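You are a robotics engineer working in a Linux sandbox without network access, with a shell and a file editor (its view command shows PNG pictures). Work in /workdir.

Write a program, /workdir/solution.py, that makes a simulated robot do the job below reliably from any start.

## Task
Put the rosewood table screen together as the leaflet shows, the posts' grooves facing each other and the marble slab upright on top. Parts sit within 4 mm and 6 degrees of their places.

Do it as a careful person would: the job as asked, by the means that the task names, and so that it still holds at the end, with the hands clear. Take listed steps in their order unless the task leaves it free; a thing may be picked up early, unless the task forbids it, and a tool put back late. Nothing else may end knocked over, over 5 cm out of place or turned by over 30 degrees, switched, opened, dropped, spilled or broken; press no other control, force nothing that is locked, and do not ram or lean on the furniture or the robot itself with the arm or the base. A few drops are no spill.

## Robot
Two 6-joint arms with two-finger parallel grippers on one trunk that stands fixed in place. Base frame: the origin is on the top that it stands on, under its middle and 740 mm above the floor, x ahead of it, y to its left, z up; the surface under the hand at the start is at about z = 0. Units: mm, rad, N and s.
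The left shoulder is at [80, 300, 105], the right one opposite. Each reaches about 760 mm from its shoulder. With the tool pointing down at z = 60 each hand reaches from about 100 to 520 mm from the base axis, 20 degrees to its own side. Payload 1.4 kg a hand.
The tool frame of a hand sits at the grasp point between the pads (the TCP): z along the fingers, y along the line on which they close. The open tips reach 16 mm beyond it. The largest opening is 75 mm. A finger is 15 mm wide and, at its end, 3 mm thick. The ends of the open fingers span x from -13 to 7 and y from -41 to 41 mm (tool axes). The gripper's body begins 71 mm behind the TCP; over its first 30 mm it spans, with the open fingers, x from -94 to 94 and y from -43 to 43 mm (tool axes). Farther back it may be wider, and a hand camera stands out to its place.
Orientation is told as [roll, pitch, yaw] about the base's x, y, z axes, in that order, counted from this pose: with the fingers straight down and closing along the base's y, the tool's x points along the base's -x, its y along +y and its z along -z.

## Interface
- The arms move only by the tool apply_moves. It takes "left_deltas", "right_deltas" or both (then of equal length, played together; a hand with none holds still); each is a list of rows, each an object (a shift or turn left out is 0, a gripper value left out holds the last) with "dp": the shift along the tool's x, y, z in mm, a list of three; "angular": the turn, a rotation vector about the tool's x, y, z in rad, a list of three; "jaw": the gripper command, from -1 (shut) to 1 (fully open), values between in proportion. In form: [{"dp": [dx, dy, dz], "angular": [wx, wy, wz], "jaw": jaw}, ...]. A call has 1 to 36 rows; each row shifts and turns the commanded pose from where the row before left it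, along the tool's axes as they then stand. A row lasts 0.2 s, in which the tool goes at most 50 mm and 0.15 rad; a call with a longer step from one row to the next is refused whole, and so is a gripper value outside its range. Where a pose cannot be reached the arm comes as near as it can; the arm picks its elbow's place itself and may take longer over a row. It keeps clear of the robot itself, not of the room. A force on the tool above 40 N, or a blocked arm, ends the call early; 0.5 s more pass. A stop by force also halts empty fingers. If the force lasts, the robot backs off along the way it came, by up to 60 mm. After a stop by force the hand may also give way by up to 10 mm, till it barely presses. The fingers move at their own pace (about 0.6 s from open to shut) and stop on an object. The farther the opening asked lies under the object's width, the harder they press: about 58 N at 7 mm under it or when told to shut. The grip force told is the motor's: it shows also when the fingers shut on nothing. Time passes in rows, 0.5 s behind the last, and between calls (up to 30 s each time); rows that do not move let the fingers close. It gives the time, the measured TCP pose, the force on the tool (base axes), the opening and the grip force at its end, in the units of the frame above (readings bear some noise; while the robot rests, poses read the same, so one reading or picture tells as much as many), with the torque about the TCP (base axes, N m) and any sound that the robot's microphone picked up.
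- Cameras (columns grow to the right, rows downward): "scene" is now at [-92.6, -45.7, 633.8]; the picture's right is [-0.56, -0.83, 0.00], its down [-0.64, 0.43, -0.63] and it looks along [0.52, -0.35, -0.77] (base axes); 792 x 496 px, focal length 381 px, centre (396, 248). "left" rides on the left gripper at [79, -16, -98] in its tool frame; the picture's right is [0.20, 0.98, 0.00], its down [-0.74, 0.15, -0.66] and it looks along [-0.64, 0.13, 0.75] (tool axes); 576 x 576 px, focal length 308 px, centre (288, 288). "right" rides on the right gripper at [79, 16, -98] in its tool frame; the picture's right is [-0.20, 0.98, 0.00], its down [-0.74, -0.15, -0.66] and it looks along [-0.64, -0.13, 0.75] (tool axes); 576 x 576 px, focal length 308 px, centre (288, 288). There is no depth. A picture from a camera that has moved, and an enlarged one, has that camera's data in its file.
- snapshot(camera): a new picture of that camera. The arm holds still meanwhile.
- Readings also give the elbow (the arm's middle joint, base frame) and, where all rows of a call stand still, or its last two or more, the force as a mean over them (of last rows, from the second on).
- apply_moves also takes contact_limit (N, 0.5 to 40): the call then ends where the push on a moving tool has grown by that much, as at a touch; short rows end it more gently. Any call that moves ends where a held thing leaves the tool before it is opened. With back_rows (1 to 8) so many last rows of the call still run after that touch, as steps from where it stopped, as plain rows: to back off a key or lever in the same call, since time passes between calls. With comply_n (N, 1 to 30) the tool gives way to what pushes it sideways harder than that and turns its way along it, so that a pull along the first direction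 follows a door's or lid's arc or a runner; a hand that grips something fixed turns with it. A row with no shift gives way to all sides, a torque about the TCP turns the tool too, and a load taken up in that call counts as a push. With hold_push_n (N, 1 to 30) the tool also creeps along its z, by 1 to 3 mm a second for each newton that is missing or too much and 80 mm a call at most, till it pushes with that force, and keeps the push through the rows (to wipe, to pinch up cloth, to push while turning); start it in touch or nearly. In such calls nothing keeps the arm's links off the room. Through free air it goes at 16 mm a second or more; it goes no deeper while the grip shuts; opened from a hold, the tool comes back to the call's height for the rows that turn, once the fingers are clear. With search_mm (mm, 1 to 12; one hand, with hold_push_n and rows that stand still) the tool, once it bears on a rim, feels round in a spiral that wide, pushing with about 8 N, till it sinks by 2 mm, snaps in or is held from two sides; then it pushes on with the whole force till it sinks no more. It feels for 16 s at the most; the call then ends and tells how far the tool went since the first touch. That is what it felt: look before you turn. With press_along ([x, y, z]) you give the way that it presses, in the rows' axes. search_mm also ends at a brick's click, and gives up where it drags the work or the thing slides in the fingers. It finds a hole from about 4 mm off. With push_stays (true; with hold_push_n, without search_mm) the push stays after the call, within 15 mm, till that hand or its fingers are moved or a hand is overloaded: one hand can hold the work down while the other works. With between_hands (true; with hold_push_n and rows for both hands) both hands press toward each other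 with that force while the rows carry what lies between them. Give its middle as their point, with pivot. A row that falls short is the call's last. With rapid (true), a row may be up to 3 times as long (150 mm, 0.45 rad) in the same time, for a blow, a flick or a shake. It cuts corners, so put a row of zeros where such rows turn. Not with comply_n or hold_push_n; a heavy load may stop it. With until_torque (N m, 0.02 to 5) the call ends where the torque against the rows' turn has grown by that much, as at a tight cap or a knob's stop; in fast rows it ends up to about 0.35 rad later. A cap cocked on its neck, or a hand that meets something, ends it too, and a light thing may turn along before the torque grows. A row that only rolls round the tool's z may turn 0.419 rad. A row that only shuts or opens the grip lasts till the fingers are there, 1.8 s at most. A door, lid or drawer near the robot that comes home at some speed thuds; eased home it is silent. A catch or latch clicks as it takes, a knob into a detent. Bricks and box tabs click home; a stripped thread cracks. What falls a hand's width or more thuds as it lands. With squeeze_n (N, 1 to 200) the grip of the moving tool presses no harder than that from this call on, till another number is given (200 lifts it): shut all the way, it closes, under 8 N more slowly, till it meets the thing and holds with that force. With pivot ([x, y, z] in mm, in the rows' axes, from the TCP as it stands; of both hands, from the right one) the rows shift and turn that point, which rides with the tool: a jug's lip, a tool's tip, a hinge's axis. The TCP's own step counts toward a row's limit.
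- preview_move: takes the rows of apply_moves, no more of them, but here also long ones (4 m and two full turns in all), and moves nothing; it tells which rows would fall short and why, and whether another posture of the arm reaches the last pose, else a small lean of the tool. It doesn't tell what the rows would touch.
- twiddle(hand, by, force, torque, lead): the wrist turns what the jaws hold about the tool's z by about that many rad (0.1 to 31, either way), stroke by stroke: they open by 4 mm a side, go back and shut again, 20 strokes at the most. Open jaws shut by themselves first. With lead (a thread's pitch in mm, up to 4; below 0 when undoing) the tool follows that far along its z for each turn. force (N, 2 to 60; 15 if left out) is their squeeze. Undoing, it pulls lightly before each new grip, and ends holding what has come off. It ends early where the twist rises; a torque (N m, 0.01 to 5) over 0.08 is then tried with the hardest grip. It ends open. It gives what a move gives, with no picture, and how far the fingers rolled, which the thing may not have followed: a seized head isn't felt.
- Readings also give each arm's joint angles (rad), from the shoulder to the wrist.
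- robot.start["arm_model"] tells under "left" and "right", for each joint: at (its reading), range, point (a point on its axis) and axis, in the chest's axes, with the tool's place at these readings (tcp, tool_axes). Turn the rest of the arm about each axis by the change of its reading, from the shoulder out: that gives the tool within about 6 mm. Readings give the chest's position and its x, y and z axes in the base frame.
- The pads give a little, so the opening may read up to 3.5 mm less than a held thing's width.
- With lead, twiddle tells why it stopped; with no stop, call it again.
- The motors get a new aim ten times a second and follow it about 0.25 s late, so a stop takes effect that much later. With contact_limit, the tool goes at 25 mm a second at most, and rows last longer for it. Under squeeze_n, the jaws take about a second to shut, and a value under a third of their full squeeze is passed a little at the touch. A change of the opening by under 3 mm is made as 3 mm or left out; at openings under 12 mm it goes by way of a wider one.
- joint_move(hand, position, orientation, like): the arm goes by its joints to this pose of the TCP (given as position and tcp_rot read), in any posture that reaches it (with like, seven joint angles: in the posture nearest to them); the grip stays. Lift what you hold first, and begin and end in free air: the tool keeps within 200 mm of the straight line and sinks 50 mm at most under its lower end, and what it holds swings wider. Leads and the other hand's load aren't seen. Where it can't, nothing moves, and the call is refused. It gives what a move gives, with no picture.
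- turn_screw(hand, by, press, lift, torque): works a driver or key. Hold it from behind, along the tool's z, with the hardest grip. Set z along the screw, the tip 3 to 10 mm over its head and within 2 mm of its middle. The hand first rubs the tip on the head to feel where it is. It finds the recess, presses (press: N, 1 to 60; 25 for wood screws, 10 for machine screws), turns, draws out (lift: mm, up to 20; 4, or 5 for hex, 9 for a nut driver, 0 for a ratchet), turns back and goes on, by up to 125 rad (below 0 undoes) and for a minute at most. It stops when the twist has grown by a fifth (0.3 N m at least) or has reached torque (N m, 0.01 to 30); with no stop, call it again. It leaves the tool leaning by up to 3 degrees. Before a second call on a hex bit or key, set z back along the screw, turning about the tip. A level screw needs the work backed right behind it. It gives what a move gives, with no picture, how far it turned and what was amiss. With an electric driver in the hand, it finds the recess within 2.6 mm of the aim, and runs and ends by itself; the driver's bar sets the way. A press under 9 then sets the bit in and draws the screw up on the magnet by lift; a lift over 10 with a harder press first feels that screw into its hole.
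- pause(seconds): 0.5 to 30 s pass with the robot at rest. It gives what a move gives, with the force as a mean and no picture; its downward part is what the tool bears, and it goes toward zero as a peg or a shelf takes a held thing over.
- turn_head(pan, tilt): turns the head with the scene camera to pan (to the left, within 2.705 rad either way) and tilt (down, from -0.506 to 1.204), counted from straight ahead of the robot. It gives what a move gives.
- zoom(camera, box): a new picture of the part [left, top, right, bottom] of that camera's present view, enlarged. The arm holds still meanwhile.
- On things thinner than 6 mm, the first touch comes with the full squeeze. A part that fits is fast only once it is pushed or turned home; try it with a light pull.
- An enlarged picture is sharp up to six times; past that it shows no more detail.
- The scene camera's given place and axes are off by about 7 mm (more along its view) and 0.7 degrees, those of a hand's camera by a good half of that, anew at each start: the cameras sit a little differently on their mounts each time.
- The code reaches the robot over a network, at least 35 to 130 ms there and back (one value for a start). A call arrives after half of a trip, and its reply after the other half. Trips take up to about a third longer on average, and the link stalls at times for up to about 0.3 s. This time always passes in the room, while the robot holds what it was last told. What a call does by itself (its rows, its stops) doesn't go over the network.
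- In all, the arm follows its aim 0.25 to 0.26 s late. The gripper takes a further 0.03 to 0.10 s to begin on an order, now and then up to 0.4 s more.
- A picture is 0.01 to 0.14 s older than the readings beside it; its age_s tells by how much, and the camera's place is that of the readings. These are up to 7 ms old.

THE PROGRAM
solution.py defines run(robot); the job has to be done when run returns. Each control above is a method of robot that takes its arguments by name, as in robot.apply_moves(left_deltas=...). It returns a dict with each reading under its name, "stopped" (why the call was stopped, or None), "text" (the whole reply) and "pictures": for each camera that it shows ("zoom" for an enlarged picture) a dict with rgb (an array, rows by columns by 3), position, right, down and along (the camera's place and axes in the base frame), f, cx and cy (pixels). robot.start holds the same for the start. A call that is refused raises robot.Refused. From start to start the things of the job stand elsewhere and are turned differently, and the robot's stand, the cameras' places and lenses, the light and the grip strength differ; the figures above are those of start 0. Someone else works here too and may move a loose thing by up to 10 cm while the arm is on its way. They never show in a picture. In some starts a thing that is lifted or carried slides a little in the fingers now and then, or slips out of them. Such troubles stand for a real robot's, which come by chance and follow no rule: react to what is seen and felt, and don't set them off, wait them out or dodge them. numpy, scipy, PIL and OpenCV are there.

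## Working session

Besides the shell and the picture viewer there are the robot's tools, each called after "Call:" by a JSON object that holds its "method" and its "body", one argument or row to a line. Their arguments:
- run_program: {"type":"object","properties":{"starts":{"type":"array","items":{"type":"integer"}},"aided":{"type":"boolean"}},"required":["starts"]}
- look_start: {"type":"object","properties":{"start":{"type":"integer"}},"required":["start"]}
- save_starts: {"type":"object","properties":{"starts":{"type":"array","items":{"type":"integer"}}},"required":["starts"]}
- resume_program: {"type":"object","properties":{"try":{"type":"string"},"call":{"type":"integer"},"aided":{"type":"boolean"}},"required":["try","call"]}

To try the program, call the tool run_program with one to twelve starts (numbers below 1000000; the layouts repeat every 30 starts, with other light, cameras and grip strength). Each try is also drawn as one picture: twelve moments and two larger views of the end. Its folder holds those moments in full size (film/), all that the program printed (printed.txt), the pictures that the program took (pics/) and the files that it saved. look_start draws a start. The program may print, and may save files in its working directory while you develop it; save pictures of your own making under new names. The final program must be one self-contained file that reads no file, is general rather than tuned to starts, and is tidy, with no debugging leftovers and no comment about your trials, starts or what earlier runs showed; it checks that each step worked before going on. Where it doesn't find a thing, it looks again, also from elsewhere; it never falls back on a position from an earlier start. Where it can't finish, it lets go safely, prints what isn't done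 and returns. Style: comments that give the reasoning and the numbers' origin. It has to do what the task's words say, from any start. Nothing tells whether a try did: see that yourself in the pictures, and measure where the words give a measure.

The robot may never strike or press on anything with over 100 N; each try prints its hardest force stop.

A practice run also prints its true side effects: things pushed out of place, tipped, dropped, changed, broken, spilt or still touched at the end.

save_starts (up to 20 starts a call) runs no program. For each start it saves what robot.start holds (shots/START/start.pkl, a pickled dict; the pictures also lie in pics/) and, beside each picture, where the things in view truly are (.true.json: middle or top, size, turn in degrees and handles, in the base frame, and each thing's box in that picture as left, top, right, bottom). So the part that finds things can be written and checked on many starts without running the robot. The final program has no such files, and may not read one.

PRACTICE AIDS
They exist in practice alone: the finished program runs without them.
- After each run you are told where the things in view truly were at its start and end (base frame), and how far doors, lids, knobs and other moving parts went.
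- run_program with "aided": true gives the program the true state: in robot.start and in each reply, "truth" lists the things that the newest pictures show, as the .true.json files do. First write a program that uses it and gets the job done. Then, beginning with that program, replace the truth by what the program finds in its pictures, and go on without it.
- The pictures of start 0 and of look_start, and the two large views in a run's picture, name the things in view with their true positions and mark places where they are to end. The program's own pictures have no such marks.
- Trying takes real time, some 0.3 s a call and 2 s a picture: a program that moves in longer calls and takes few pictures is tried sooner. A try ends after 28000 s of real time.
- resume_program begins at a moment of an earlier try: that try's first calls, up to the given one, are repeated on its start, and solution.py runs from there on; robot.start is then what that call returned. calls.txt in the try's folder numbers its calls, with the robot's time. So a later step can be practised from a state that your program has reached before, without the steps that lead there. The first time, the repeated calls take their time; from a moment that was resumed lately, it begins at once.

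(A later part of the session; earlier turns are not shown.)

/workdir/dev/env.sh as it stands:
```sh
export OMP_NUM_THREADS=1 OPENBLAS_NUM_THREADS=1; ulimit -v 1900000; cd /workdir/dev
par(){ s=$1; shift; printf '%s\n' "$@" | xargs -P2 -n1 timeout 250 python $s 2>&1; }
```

```bash
cd /workdir/dev; . ./env.sh; grep -E "^\[(2[0-5][0-9])\]" ../runs/023_start15/log.txt | grep -vE "\]   at |learn" | awk -F'[][]' '$2>=218 && $2<=258' | cut -c1-170 | sed -E 's/ +/ /g; s/\[ /[/g' | head -62;  ./lg 23_start32 186 206 | cut -c1-140
```

```text
[219] swing left [-0.48, 0.55, 1.03, 1.3, -0.85, 1.17] err mrad [-1.8 -8.2 10. -11.7 -4.4 1.7]
[220] fit 88 c220 l holder True 0.70/0.72 sh0.18 f 308 [0.3 -1.3 -0.9 0.1 -0. 0. ]
[220] fit 89 c220 l stand True 0.61/0.61 sh0.81 f 308 [-0.9 -0.2 -0.5 -0.1 -0.2 -0.2]
[220] fit 90 c220 l rail True 0.68/0.68 sh0.99 f 308 [0.9 -0.1 -0.6 0.1 -0.2 0.1]
[220] ## c220 381s plan(1s) bracket1:l -> ([400.0, 50.0], -15) tilt 24 drop 0
[220] ways [array([[0. , 0. , 40. ],
[221] jaw 20 -> 20.0
[224] swing left [-1.47, 0.26, 1.51, 1.42, 0.4, 1.79] err mrad [5.4 0.6 -3.6 1.3 -1.9 -3.5]
[225] fit 91 c225 l holder True 0.52/0.52 sh0.62 f 417 [1.1 -1.4 1.2 -0.5 0.2 -0.1]
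[225] fit 92 c225 l bracket1 True 0.50/0.52 sh0.75 f 417 [-0.2 -0.3 0.1 -0.4 -0.2 -0.3]
[226] line to [128.4 -14.3 77. ] miss [1. 0.3 -0.7] F [0.1 0.6 1.3] w 20.0
[227] fit 93 c227 l holder True 0.53/0.53 sh0.51 f 373 [0.1 -0.6 0.3 -0.2 0. 0.1]
[227] fit 94 c227 l bracket1 True 0.45/0.44 sh0.78 f 373 [-0.1 -0.1 0.2 0.2 -0.1 -0.1]
[228] line to [128.4 -14.4 67.1] miss [0.9 0.6 0.1] F [-0.3 -0.3 1.4] w 20.0
[228] settled [0.9 0.6 0.1] rot [-0. -0.2 0.1] F [-0.3 -0.3 1.4]
[229] line to [128.4 -14.4 55.1] miss [0.9 0.1 0.1] F [-0.2 -0.2 0.9] w 20.0
[230] jaw 0.0 -> 7.4
[231] line to [127.1 -14.4 79.9] miss [-0.2 -0.7 1.4] F [0. 0.3 -1.7] w 7.4
[232] line to [120.5 -26. 99.9] miss [-0.6 -0.7 1. ] F [0.5 2.1 -1. ] w 7.4
[233] fit 95 c233 l bracket1 True 0.55/0.63 sh0.54 f 628 [-4.3 0. 3.8 0.5 -1.4 3.4]
[233] ## c233 Trouble: the left arm finds no free way.
[234] line to [121.3 -25.1 106.6] miss [-0.1 -1.2 0. ] F [0.3 2.2 -2.1] w 7.4
[234] ## c234 Trouble: the left arm finds no free way.
[235] line to [142.9 -18.2 139.8] miss [-0.5 -0.8 -1.2] F [-1.4 0.7 -0.6] w 7.4
[237] swing left [-1.44, 0.21, 1.67, 1.25, 0.38, 1.69] err mrad [1.5 2.7 -0.5 1.7 0.4 3.5]
[238] fit 96 c238 l bracket1 True 0.56/0.56 sh0.54 f 393 [0.3 0. -0.2 0.1 -0.1 0. ]
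[238] fit 97 c238 l holder True 0.57/0.57 sh0.51 f 393 [-1. -0.8 -0.1 -0.1 0.1 -0.2]
[239] line to [131.8 -13.3 79.5] miss [0.5 -0.2 -0.7] F [-1.1 -2.7 1.6] w 7.4
[240] fit 98 c240 l bracket1 True 0.53/0.53 sh0.54 f 366 [0.2 0. -0.2 0.1 0.1 0. ]
[240] fit 99 c240 l holder True 0.56/0.56 sh0.53 f 366 [0.9 0.2 0.1 0.1 -0.1 0.1]
[241] line to [132.2 -13.3 73.8] miss [0.8 -0.4 1.3] F [-0.3 0.6 0.3] w 7.4
[241] settled [0.9 -0.3 1.3] rot [-0. -0.1 -0. ] F [-0.3 0.6 0.3]
[242] fit 100 c242 s holder True 0.64/0.64 sh0.20 f 1007 [1.6 0.7 0. 0. 0. -0.6]
[243] fit 101 c243 l bracket1 True 0.39/0.41 sh0.54 f 361 [0. -0. 0. -0.1 -0.1 0.1]
[243] fit 102 c243 l holder True 0.56/0.56 sh0.52 f 361 [-0.5 -0.1 -0.2 -0. 0. 0.2]
[244] line to [132.2 -12.1 74.2] miss [-0.1 0.3 0.4] F [0.1 0.2 0.9] w 7.4
[244] settled [-0. 0.4 0.4] rot [-0.1 -0.1 0.2] F [0.1 0.2 0.9]
[245] line to [132.2 -12.1 60.7] miss [2. 0.2 -0.4] F [-1.1 -0.8 -0.2] w 7.4
[246] line to [132.2 -12.1 48.9] miss [2.8 0.7 -6.7] F [-0.3 -2. 7.1] w 7.4
[247] line to [132.2 -12.1 55.6] miss [1.6 0.7 -0.3] F [-1.6 -0.4 2.9] w 7.4
[247] ## rub 2.1 [3.1 0.7 -6.7] -> [2.1 0.8 -7. ]
[248] line to [132.2 -12.1 56. ] miss [1.7 0.4 0.1] F [-0.4 0.1 2.3] w 7.4
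[248] ## rub 2.9 [2.1 0.8 -7. ] -> [2.1 0.2 -6.9]
[249] line to [132.2 -12.1 55.9] miss [1.3 0.4 -0.1] F [-0.4 1.8 0.9] w 7.4
[249] ## rub 3.9 [2.1 0.2 -6.9] -> [1.9 0.3 -7. ]
[250] line to [132.2 -12.1 55.9] miss [1.1 0.9 -0.1] F [-1. -1.7 2.5] w 7.4
[250] ## rub 3.9 [1.9 0.3 -7. ] -> [1.7 0.8 -7.1]
[251] line to [132.2 -12.1 56. ] miss [1.5 0.8 0.1] F [-2.2 -2.4 3.8] w 7.4
[251] ## rub 5.2 [1.7 0.8 -7.1] -> [1.9 0.6 -7. ]
[253] line to [132.2 -12.1 55.9] miss [1.5 -0.4 0.1] F [-1.9 -1. 3.4] w 7.4
[253] ## rub 6.5 [1.9 0.6 -7. ] -> [1.9 -0.4 -6.9]
[253] ## c253 The bracket1 does not go home.
[253] ## c253 Trouble: the bracket1 can be put nowhere.
[254] line to [130.7 -11.7 42.1] miss [0.7 0.2 -13.2] F [-1.7 -0.8 9.9] w 7.4
[255] jaw 19.4 -> 19.2
[256] line to [130. -9.7 84.1] miss [-0.8 -2.4 0.3] F [-1.5 -0.2 -1.2] w 19.2
[256] ## c256 Trouble: the left arm finds no free way.
[257] line to [130.8 -7.3 123.8] miss [-1. -2.1 -0. ] F [0.6 -0.6 -1.4] w 19.2
[257] ## c257 Trouble: the left arm finds no free way.
[258] line to [131.8 -5.2 163.8] miss [-1.3 -2.3 -0.2] F [-0.3 3. -2.2] w 19.2
[258] ## c258 Trouble: the left arm finds no free way.
[258] ## c258 Trouble: a pose is out of reach of the left arm.
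[186] line to [129.9 -23.7 81.4] miss [1.1 0.3 0.6] F [0.1 1.8 -0.5] w 24.3
[187] line to [129.9 -23.7 97.4] miss [1.5 1.1 1.2] F [0.9 0. -1.8] w 24.3
[188] fit 77 c188 r bracket1 True 0.59/0.60 sh0.69 f 680 [2.1 -0.3 2.3 -2.9 -3.5 -0.5]
[193] fit 78 c193 r bracket1 True 0.47/0.49 sh0.67 f 789 [0.1 0.1 -0.1 0.2 -0.1 -0.4]
[194] line to [196.1 -111.9 74.6] miss [1.1 0.7 -0.2] F [-0.2 -0.7 0.6] w 24.3
[195] fit 79 c195 r bracket1 True 0.47/0.49 sh0.68 f 793 [0. -0.1 0.1 0.3 -0.1 -0.5]
[196] line to [196.1 -111.8 53.8] miss [0.1 0.9 -0.6] F [0.2 -0.2 2. ] w 24.3
[196] settled [-0.1 0.9 -0.6] rot [-0.2 -0. -0.2] F [0.2 -0.2 2. ]
[197] line to [196.1 -111.8 43.3] miss [1.1 0.4 -3.8] F [-0.9 -0.8 5.9] w 24.3
[198] line to [195. -112.3 47.1] miss [1.1 0.6 -0.6] F [-1.1 -0.4 -2.2] w 24.3
[199] jaw 39.6 -> 39.3
[200] line to [195. -112.3 67.1] miss [1.2 1.2 1.2] F [-0.7 0.8 -2.4] w 39.3
[201] line to [195. -112.3 135.1] miss [-0.3 1. 2.2] F [0.1 0.5 -1.6] w 39.3
[202] fit 80 c202 r bracket1 False 0.22/0.27 sh1.00 f 796 [-10.1 -8.4 -0.6 -0.2 0.5 -5.2]
[203] fit 81 c203 s bracket1 False 0.17/0.13 sh0.87 f 1702 [-17.2 -1.1 -0. -0. -0. -3.4]
[203] ## c203 Trouble: the bracket1 is not where it was.
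[204] line to [194.9 -112.9 140.8] miss [-0.4 1.5 1.3] F [-1.3 -0.1 -1.2] w 39.3
[206] ## take stock
```

```bash
cd /workdir/dev; . ./env.sh; ./lg 23_start7 545 592 | cut -c1-140; 
```

```text
[545] line to [350.3 -236.3 141.1] miss [1.1 0.4 1.2] F [0.8 0.2 0.9] w 17.0
[546] line to [350.3 -236.3 126.8] miss [1.5 1.1 1.7] F [2. 0.4 0.5] w 17.0
[547] line to [350.3 -236.3 112.6] miss [0.6 1. 1.2] F [2.2 0.3 -0.3] w 17.0
[548] line to [350.3 -236.3 98.4] miss [0.6 -0.2 0.5] F [2.6 -0.4 1.7] w 17.0
[549] line to [350.3 -236.3 84.2] miss [-0.1 0.5 -1.4] F [0.9 0.2 4.8] w 17.0
[550] line to [350.4 -236.8 85.6] miss [-0.5 0.6 -0.1] F [1.1 0.2 0.7] w 17.0
[551] jaw 34 -> 34.0
[552] line to [350.4 -236.8 105.6] miss [1.3 1. 2.4] F [0.1 0.7 -1.3] w 34.0
[553] line to [350.4 -236.8 125.6] miss [1.1 1.1 1.6] F [-0.3 0.4 -1.6] w 34.0
[554] fit 225 c554 r stand True 0.33/0.33 sh0.37 f 402 [0.4 -0.8 0.5 -0.1 -0.1 -0.2]
[554] fit 226 c554 r rail True 0.42/0.63 sh0.28 f 402 [-0. -0.7 -0.9 -0.9 0. 0.1]
[554] ## c554 838s plan(0s) slab:r -> slab tilt 50 drop 0
[555] jaw 30 -> 29.9
[559] fit 227 c559 r holder True 0.58/0.61 sh0.22 f 308 [0.3 -0.1 0. -0. -0.1 -0.1]
[559] fit 228 c559 r slab True 0.65/0.74 sh0.38 f 308 [0.1 -0.1 -1.8 -0.1 0.3 -0.1]
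[560] line to [252.7 23.2 182.5] miss [0.5 -0.2 -0.5] F [3.4 2.5 2.2] w 29.9
[561] fit 229 c561 r holder True 0.80/0.79 sh0.25 f 308 [-0.5 -0.4 -0.3 -0.1 0.1 -0. ]
[561] fit 230 c561 r slab True 0.74/0.77 sh0.35 f 308 [0. 0. -0. -0. 0. -0.]
[562] line to [252.6 23.1 172.5] miss [1.1 0.3 0.2] F [1.9 1.1 1.1] w 29.9
[562] settled [1.1 0.3 0.2] rot [-0. -0. -0.] F [1.9 1.1 1.1]
[563] line to [252.6 23.1 160.5] miss [0.9 -0.2 -0.6] F [2.2 0.4 -0.1] w 29.9
[564] jaw 0.0 -> 13.6
[565] line to [251.7 22.6 188.3] miss [-1.5 -2.1 0.8] F [-2. -1.8 -4. ] w 13.6
[566] line to [251.7 22.6 204.3] miss [-1.3 -1.6 0.5] F [-2.3 -1.7 -4.5] w 13.6
[567] fit 231 c567 r slab True 0.79/0.83 sh0.39 f 308 [0.2 -0.3 0.2 -0.1 -0. -0.2]
[568] fit 232 c568 s post1 True 0.53/0.55 sh0.60 f 1208 [-0. -0. -0. 0.6 0.1 -1.1]
[568] fit 233 c568 s post2 True 0.70/0.70 sh0.75 f 1208 [-0. -0.1 -0. 0.2 -0.1 -0.2]
[568] fit 234 c568 s stand True 0.48/0.48 sh0.59 f 1208 [-0.1 0. 0.1 -0. 0. -0. ]
[573] fit 235 c573 r slab True 0.72/0.85 sh0.39 f 408 [2.2 0. 1. 0.1 -0.8 0. ]
[574] line to [356.5 -237.4 322.1] miss [-1.8 -0.1 -1.1] F [1.5 1.1 -0.6] w 13.6
[575] fit 236 c575 r slab True 0.84/0.85 sh0.39 f 391 [1. -0.1 0.4 -0. -0.3 0. ]
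[575] tops [73.9 1.3] [-74.3 -0.5]
[576] line to [349.1 -235.1 319.9] miss [-1.5 -0.2 -1.7] F [1.8 -0.3 -1.2] w 13.6
[577] line to [349.1 -235.1 319.9] miss [-0. -1.5 0.2] F [1.3 0.6 0.8] w 13.6
[577] settled [0.7 0.1 0.1] rot [-0.1 -0.1 0.6] F [1.3 0.6 0.8]
[580] fit 237 c580 s slab True 0.46/0.52 sh0.28 f 808 [-0.9 -0. -0.4 0.1 0.3 -0.1]
[580] fit 238 c580 s stand True 0.54/0.54 sh0.49 f 808 [-0.1 0.1 -0.1 -0. -0. -0. ]
[581] fit 239 c581 r slab True 0.77/0.85 sh0.40 f 388 [3. -0.2 1.8 -0. -1. 0.1]
[581] tops [73.9 1.3] [-74.3 -0.5]
[582] line to [349. -235.1 318.5] miss [0.7 0.6 0.1] F [0.3 1.9 0.1] w 13.6
[582] settled [0.2 -0.7 0.2] rot [0.1 0.1 -0.5] F [0.3 1.9 0.1]
[582] tops [73.9 1.3] [-74.3 -0.5]
[583] line to [349. -235.1 305.5] miss [-0.3 -0.5 -5.3] F [1.5 1.4 1.6] w 13.6
[584] line to [349. -235.1 310.1] miss [0.1 -0.9 -0.1] F [-0.5 0.9 -0.5] w 13.6
[584] ## rub 3.0 [-2.9 -2.5 -4.6] -> [0.1 -1.1 -4.7]
[585] line to [349. -235.1 310.3] miss [-0.8 0. -0.2] F [-0.4 0.3 2.4] w 13.6
[585] ## rub 3.6 [0.1 -1.1 -4.7] -> [-1.6 -0.1 -4.7]
[586] line to [349. -235.1 310.2] miss [-0.7 -1. -0.1] F [0.2 0.4 -0.7] w 13.6
[586] ## rub 4.4 [-1.6 -0.1 -4.7] -> [-0.5 -0.9 -4.9]
[587] line to [349. -235.1 310.4] miss [0. -0.9 0.3] F [1.4 0.7 0.8] w 13.6
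[587] ## rub 4.4 [-0.5 -0.9 -4.9] -> [0.5 -0.3 -4.7]
[588] line to [349. -235.1 310.2] miss [-0.2 -0.6 0.1] F [2.3 1.4 2.8] w 13.6
[588] ## rub 5.3 [0.5 -0.3 -4.7] -> [0.2 -0.2 -4.7]
[589] line to [349. -235.1 310.3] miss [0.4 -0.3 -0.2] F [1.2 1.5 1.7] w 13.6
[589] ## rub 6.3 [0.2 -0.2 -4.7] -> [0.6 -0.2 -5. ]
[589] ## c589 The slab does not go home.
[590] line to [348.5 -234.9 317.1] miss [-0.8 -0.5 0.9] F [-1.7 -0.4 -5.7] w 13.6
[591] fit 240 c591 s stand risenFalse 0.49/0.49 sh0.47 f 1489 [-0.2 0.1 0.1 -0. 0. 0.1]
[592] line to [348.5 -234.9 333.1] miss [-0.7 -1.2 0. ] F [-2.1 -1.3 -7.6] w 13.6
```

```bash
cd /workdir; wc src/*.py; ls runs | tail -20; cat dev/env.sh
```

```text
   224   1227   9500 src/a_geometry.py
   119    761   5600 src/b_parts.py
   128    927   6608 src/c_body.py
   175   1072   8860 src/d_belief.py
   297   2171  16468 src/e_vision.py
    84    729   4671 src/f_grasps.py
   538   3807  31010 src/g_plan.py
   160    910   7811 src/h_arm.py
   270   1616  14588 src/i_eyes.py
   421   2231  20350 src/j_job.py
  2416  15451 125466 total
017_start20
018_start20
019_start1
019_start4
019_start8
019_start9
020_start1
020_start20
020_start8
020_start9
021_start8
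022_start12
022_start15
022_start2
022_start6
023_start12
023_start15
023_start32
023_start36
023_start7
export OMP_NUM_THREADS=1 OPENBLAS_NUM_THREADS=1; ulimit -v 1900000; cd /workdir/dev
par(){ s=$1; shift; printf '%s\n' "$@" | xargs -P2 -n1 timeout 250 python $s 2>&1; }
```

```bash
cd /workdir/src; cat a_geometry.py b_parts.py
```

```text
"""Put the rosewood table screen together.

The leaflet's order is: stand, two posts, four brackets, panel, cross rail, marble slab.  Every
joint has about 0.5 mm of play and a chamfer of about 1.5 mm, while the arms' readings are off by
up to 20 mm.  So the program
  - fits edge models of the parts to pictures, and feeds the fits to one Kalman filter that holds
    the poses of the parts together with the errors of the arms and cameras;
  - plans each step (arm, grasp, way) against a relief of the table, and shifts or turns the stand
    where the wrists could not reach a seat otherwise;
  - lets each part down by position alone: the arms are so soft that an aim a few millimetres
    below a touch presses with a few newtons;
  - looks at each result, and plans the next step from what it sees.

Units are mm, rad and N.  A pose is a 4 x 4 matrix; a twist is three shifts and a rotation vector.
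"""
import contextlib
import functools
import itertools
from collections import namedtuple

import cv2
import numpy as np
from scipy.spatial import ConvexHull
from scipy.spatial.transform import Rotation

DEG = np.pi / 180
X, Y, Z = 0, 1, 2
UP = np.array([0.0, 0, 1])


class Trouble(Exception):
    """A step has gone wrong; what to do next has to be planned afresh."""


# ---------------------------------------------------------------------------------------------
# Rigid motions
# ---------------------------------------------------------------------------------------------

def shift(x=0.0, y=0.0, z=0.0):
    """Pose of a pure shift; arrays give an array of poses."""
    place = np.stack(np.broadcast_arrays(x, y, z), -1)
    pose = np.tile(np.eye(4), place.shape[:-1] + (1, 1))
    pose[..., :3, 3] = place
    return pose


def turn(axis, angle):
    """Pose of a pure turn about a coordinate axis; an array gives an array of poses."""
    pose = np.tile(np.eye(4), np.shape(angle) + (1, 1))
    i, j = (axis + 1) % 3, (axis + 2) % 3
    pose[..., i, i] = pose[..., j, j] = np.cos(angle)
    pose[..., j, i] = np.sin(angle)
    pose[..., i, j] = -np.sin(angle)
    return pose


def make_pose(rotation, place=(0, 0, 0)):
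    pose = np.eye(4)
    pose[:3, :3], pose[:3, 3] = rotation, place
    return pose


def twist(motion):
    return make_pose(cv2.Rodrigues(np.array(motion[3:], float))[0], motion[:3])


def untwist(pose):
    return np.r_[pose[:3, 3], Rotation.from_matrix(pose[:3, :3]).as_rotvec()]


def inverse(pose):
    return make_pose(pose[:3, :3].T, -pose[:3, :3].T @ pose[:3, 3])


def apply(pose, points):
    """The points moved by a pose, or by each of an array of poses."""
    return points @ np.swapaxes(pose[..., :3, :3], -1, -2) + pose[..., None, :3, 3]


def adjoint(pose):
    """Matrix that carries a twist from the pose's own frame to its parent's."""
    rotation = pose[:3, :3]
    return np.block([[rotation, np.cross(pose[:3, 3], rotation.T).T], [np.zeros((3, 3)), rotation]])


def gap(a, b):
    """Distance and angle between two poses."""
    motion = untwist(inverse(a) @ b)
    return np.linalg.norm(motion[:3]), np.linalg.norm(motion[3:])


def straight(a, b, step, angle=0.1):
    """Poses on the straight way from a to b, without a, at most a step and an angle apart."""
    motion = untwist(inverse(a) @ b)
    count = int(max(np.linalg.norm(motion[:3]) / step, np.linalg.norm(motion[3:]) / angle)) + 1
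    return np.array([a @ twist(motion * k / count) for k in range(1, count + 1)])


def unit(vectors):
    return vectors / (np.linalg.norm(vectors, axis=-1, keepdims=True) + 1e-12)


# ---------------------------------------------------------------------------------------------
# Shapes: unions of convex solids, each given by its corners
# ---------------------------------------------------------------------------------------------

def box(xs, ys, zs):
    return np.array(list(itertools.product(xs, ys, zs)), float)


def prism(outline, axis, ends):
    return np.array([np.insert(np.array(p, float), axis, end) for end in ends for p in outline])


def rod(centre, radius, axis, ends):
    """Eight-sided stand-in for a cylinder."""
    angles = (np.arange(8) + 0.5) * np.pi / 4
    return prism(centre + radius * np.c_[np.cos(angles), np.sin(angles)], axis, ends)


def chamfered(half_x, half_y, zs, below=(0, 0), above=(0, 0)):
    """Upright bar whose ends are chamfered by (width, height)."""
    levels = {(zs[0], below[0]), (zs[0] + below[1], 0), (zs[1] - above[1], 0), (zs[1], above[0])}
    return np.vstack([box((cut - half_x, half_x - cut), (cut - half_y, half_y - cut), [z])
                      for z, cut in sorted(levels)])


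def both(solids, axis):
    """The solids and their mirror images."""
    return solids + [solid * (1 - 2 * np.eye(3)[axis]) for solid in solids]


def faces_of(solids):
    """Outward face planes, an array of solids by faces by 4, filled up with repeats."""
    found = []
    for solid in solids:
        planes = ConvexHull(solid).equations
        same = np.abs(planes[:, None] - planes).max(2) < 1e-5
        found.append(planes[~np.tril(same, -1).any(1)])
    most = max(map(len, found))
    return np.array([planes[np.arange(most) % len(planes)] for planes in found])


class Body:
    """Solids with their faces, and a skin of points about a step apart for clearance checks."""

    def __init__(self, solids, step):
        self.solids, self.faces = solids, faces_of(solids)
        self.corners = np.vstack(solids)
        self.centre = (self.corners.min(0) + self.corners.max(0)) / 2
        self.radius = np.linalg.norm(self.corners - self.centre, axis=1).max()
        points = []
        for solid in solids:
            for a, b, c in solid[ConvexHull(solid).simplices]:
                n = int(2 * max(np.linalg.norm(side) for side in (a - b, b - c, c - a)) / step) + 1
                i, j = np.tril_indices(n + 1)
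                points.append(a + np.outer(i, b - a) / n + np.outer(j, c - b) / n)
        points = np.vstack(points)
        thinned = points[np.unique(points // step, axis=0, return_index=True)[1]]
        self.skin = np.vstack([self.corners, thinned])

    def holds(self, points, grow=0.0):
        return ((self.faces[..., :3] @ points.T + self.faces[..., 3:]).max(1) < grow).any(0)

    def hides(self, eye, points, grow=0.0, beyond=1.0):
        """Whether it meets the lines of sight to the points, lengthened `beyond` times."""
        hidden = np.zeros(len(points), bool)
        near = np.linalg.norm(np.cross(unit(points - eye), self.centre - eye), axis=1)
        near = near < self.radius + 2 * grow
        if near.any():
            rate = self.faces[..., :3] @ (points[near] - eye).T
            rate[np.abs(rate) < 1e-9] = 1e-9
            cross = (grow - self.faces[..., :3] @ eye - self.faces[..., 3])[..., None] / rate
            enters = np.where(rate < 0, cross, 0).max(1)
            leaves = np.where(rate > 0, cross, beyond).min(1)
            hidden[near] = (np.maximum(enters, 0) < np.minimum(leaves, beyond)).any(0)
        return hidden


class Shape(Body):
    """A thing's body, with sample points along the edges that a camera can see.

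    `holes` add the rims of mortises.  Edges of the solids numbered in `rounded` show only where
    they are the outline.
    """

    def __init__(self, solids, colour, holes=(), rounded=(), step=2.0):
        super().__init__(solids, 3 * step)
        self.colour = colour
        samples = []
        for number, solid in enumerate([*solids, *holes]):
            planes = faces_of([solid])[0]
            on = np.abs(solid @ planes[:, :3].T + planes[:, 3]) < 1e-5
            for i, j in itertools.combinations(range(len(solid)), 2):
                length = np.linalg.norm(solid[j] - solid[i])
                if (on[i] & on[j]).sum() >= 2 and length > 2.4:
                    way = (solid[j] - solid[i]) / length
                    count = max(1, round((length - 1.5) / step))
                    for along in 0.75 + (np.arange(count) + 0.5) / count * (length - 1.5):
                        samples.append([*(solid[i] + along * way), *way, count, number in rounded])
        samples = np.array(samples)
        # Where solids join flush there is no edge: half of a small circle round it is material.
        points, ways = samples[:, :3], samples[:, 3:6]
        across = unit(np.cross(ways, [0.31, 0.57, 0.76]))
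        circle = np.vstack([points + 0.1 * (np.cos(a) * across + np.sin(a) * np.cross(ways, across))
                            for a in np.arange(36) * 10 * DEG])
        material = self.holds(circle) & ~Body(holes, 10).holds(circle) if holes else self.holds(circle)
        filled = material.reshape(36, -1).mean(0)
        samples = samples[(np.abs(filled - 0.5) > 0.06) & (filled > 0.05) & (filled < 0.9)]
        self.points, self.ways = samples[:, :3], samples[:, 3:6]
        self.siblings, self.rounded = samples[:, 6], samples[:, 7] > 0

    def seen_from(self, eye):
        """Which samples show from the eye, and which of them are on the outline."""
        sight = unit(self.points - eye)
        across = np.cross(sight, self.ways)
        shown = (np.linalg.norm(across, axis=1) > 0.3) & ~self.hides(eye, self.points - 0.5 * sight)
        outline = np.zeros(len(shown), bool)
        points, across = self.points[shown], 0.3 * unit(across[shown])
        outline[shown] = (self.hides(eye, points + across, beyond=3)
                          != self.hides(eye, points - across, beyond=3))
        return shown & (outline | ~self.rounded), outline


# ---------------------------------------------------------------------------------------------
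# The kit.  All sizes were measured in enlarged pictures of the parts, to about 0.2 mm.
# ---------------------------------------------------------------------------------------------

FOOT_TOP = 27.6        # height of the stand's feet and beam
POST_X = 78.0          # centre mortises, from the middle of the stand
BRACKET_Y = 29.0       # outer mortises, from the middle of a foot
POST_LENGTH = 125.0    # above the shoulder
TENON_X = 73.5         # ends of panel, rail and slab, from their middle
GROOVE_X = 74.0        # floors of the grooves, from the middle of the stand
PANEL_HEIGHT = 38.4
RAIL_HEIGHT = 16.0
SLAB_HEIGHT = 165.0
HOLDER_TOP = 20.8
SLOT_DEPTH = 14.8
LEAFLET_TOP = (135.0, 265.0)    # its upper edge, behind and above the lower one


def stand_shape():
    """x along the beam, origin on the table."""
    width = (64.1, 92.0)
    end = prism([(47.8, 0), (63.3, 0), (63.3, 9), (60.9, 16.7), (47.8, 24)], X, width)
    foot = [box(width, (-47.8, 47.8), (3.9, FOOT_TOP))]
    foot += both([end, box(width, (34.5, 47.8), (0, 3.9))], Y)
    beam = box((-64.1, 64.1), (-8.8, 8.8), (14, FOOT_TOP))
    mortises = [box((-6.25, 6.25), (-6.25, 6.25), (9, FOOT_TOP)) + [POST_X, 0, 0]]
    mortises += both([box((-4.25, 4.25), (-9.25, 9.25), (13, FOOT_TOP)) + [POST_X, BRACKET_Y, 0]], Y)
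    return Shape(both(foot, X) + [beam], 'rosewood', holes=both(mortises, X))


def post_shape():
    """Upright, groove toward +x, origin at the shoulder above the square tenon."""
    length = (0, POST_LENGTH)
    return Shape([box((-9, 4), (-10, 10), length), *both([box((4, 9), (4.5, 10), length)], Y),
                  chamfered(6, 6, (-18, 0), below=(1.5, 2))], 'rosewood')


def bracket_shape():
    """Upright, straight edge toward +x, origin at the shoulder above the tenon."""
    carved = [(-16.5, 0), (-17.5, 7), (-13.5, 14.5), (-5.8, 20.5), (-5.5, 31), (-2, 40), (6, 45),
              (7, 55), (11.5, 62), (17.9, 62.7)]
    slices = [prism([low, high, (18, high[1]), (18, low[1])], Y, (-4, 4))
              for low, high in zip(carved, carved[1:])]
    return Shape(slices + [chamfered(9, 4, (-14, 0), below=(1.3, 2))], 'boxwood')


def panel_shape():
    """x along it, origin under its middle (as for the rail and the slab)."""
    return Shape([chamfered(TENON_X, 4, (0, PANEL_HEIGHT), (1.3, 2.5), (1.3, 2.5))], 'boxwood')


def rail_shape():
    section = [(y * side, z) for side in (-1, 1) for y, z in ((7.8, 0), (9, 1.2), (9, 14.8), (7.8, 16))]
    return Shape([prism(section, X, (-68.2, 68.2)),
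                  chamfered(TENON_X, 4, (0, RAIL_HEIGHT), (1.3, 2), (1.3, 2))], 'rosewood', rounded=[0])


def slab_shape():
    return Shape([box((-67.8, 67.8), (-7, 7), (0, SLAB_HEIGHT)),
                  chamfered(TENON_X, 4, (0, 70), below=(1.3, 2.5))], 'rosewood')


def holder_shape():
    """x from the brackets toward the slab, origin on the table under the panel."""
    return Shape([box((-71.7, 64.6), (-86, 86), (0, HOLDER_TOP))], 'boxwood')


def leaflet_shape():
    """An easel, y away from the reader, origin under the middle of its front edge."""
    ridge = [np.multiply(LEAFLET_TOP, k / 6) for k in range(7)] + [(193, 0)]
    slices = [np.unique(prism([a, b, (b[0], 0), (a[0], 0)], X, (-210, 210)), axis=0)
              for a, b in zip(ridge, ridge[1:])]
    return Shape(slices, 'paper', step=8.0)


SHAPES = {'stand': stand_shape(), 'post': post_shape(), 'bracket': bracket_shape(),
          'panel': panel_shape(), 'rail': rail_shape(), 'slab': slab_shape(),
          'holder': holder_shape(), 'leaflet': leaflet_shape()}


def kind_of(name):
    """Things and seats of one kind are told apart by a number: 'post1', 'post2'."""
    return name.rstrip('0123456789')


def shape_of(name):
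    return SHAPES[kind_of(name)]


# How things rest on the table, with the middle of their footprint over the origin.
RESTS = {'post': [shift(53.5, 0, 9) @ turn(Y, -90 * DEG)], 'bracket': [shift(z=14)],
         **{kind: [np.eye(4)] for kind in ('stand', 'rail', 'holder', 'leaflet')}}

# Where the parts stand in the holder as it is delivered.
SLOTS = {**{f'bracket{n + 1}': shift(-48, y, HOLDER_TOP) for n, y in enumerate((-60, -20, 20, 60))},
         'panel': shift(0, 0, 6) @ turn(Z, 90 * DEG), 'slab': shift(46.4, 0, 6) @ turn(Z, 90 * DEG)}

# Where they belong on the stand: grooves and straight edges face inward.
SEATS = {'post1': shift(POST_X, 0, FOOT_TOP) @ turn(Z, np.pi), 'post2': shift(-POST_X, 0, FOOT_TOP),
         **{f'bracket{n + 1}': shift(x * POST_X, y * BRACKET_Y, FOOT_TOP) @ turn(Z, -y * 90 * DEG)
            for n, (x, y) in enumerate(((1, 1), (-1, 1), (1, -1), (-1, -1)))},
         'panel': shift(z=FOOT_TOP), 'rail': shift(z=FOOT_TOP + PANEL_HEIGHT),
         'slab': shift(z=FOOT_TOP + PANEL_HEIGHT + RAIL_HEIGHT)}
BARS = ('panel', 'rail', 'slab')    # these slide down the posts' grooves
ORDER = ('post', 'bracket', *BARS)

# How far a part travels from the mouth of its mortise or grooves down to its seat.
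TRAVEL = {'post': 18.0, 'bracket': 14.0, 'panel': POST_LENGTH, 'rail': POST_LENGTH - PANEL_HEIGHT,
          'slab': POST_LENGTH - PANEL_HEIGHT - RAIL_HEIGHT}

# In N, from how far the arm sags under them.
WEIGHTS = {'stand': 2.5, 'post': 0.4, 'bracket': 0.1, 'panel': 0.4, 'rail': 0.4, 'slab': 3.0}

# Turns that leave a part as it was.
HALF_TURN = turn(Z, np.pi)
BOTH_WAYS = np.array([np.eye(4), HALF_TURN])
SYMMETRIES = {'post': BOTH_WAYS[:1], 'bracket': BOTH_WAYS[:1], 'panel': BOTH_WAYS, 'rail': BOTH_WAYS, 'slab': BOTH_WAYS}
```

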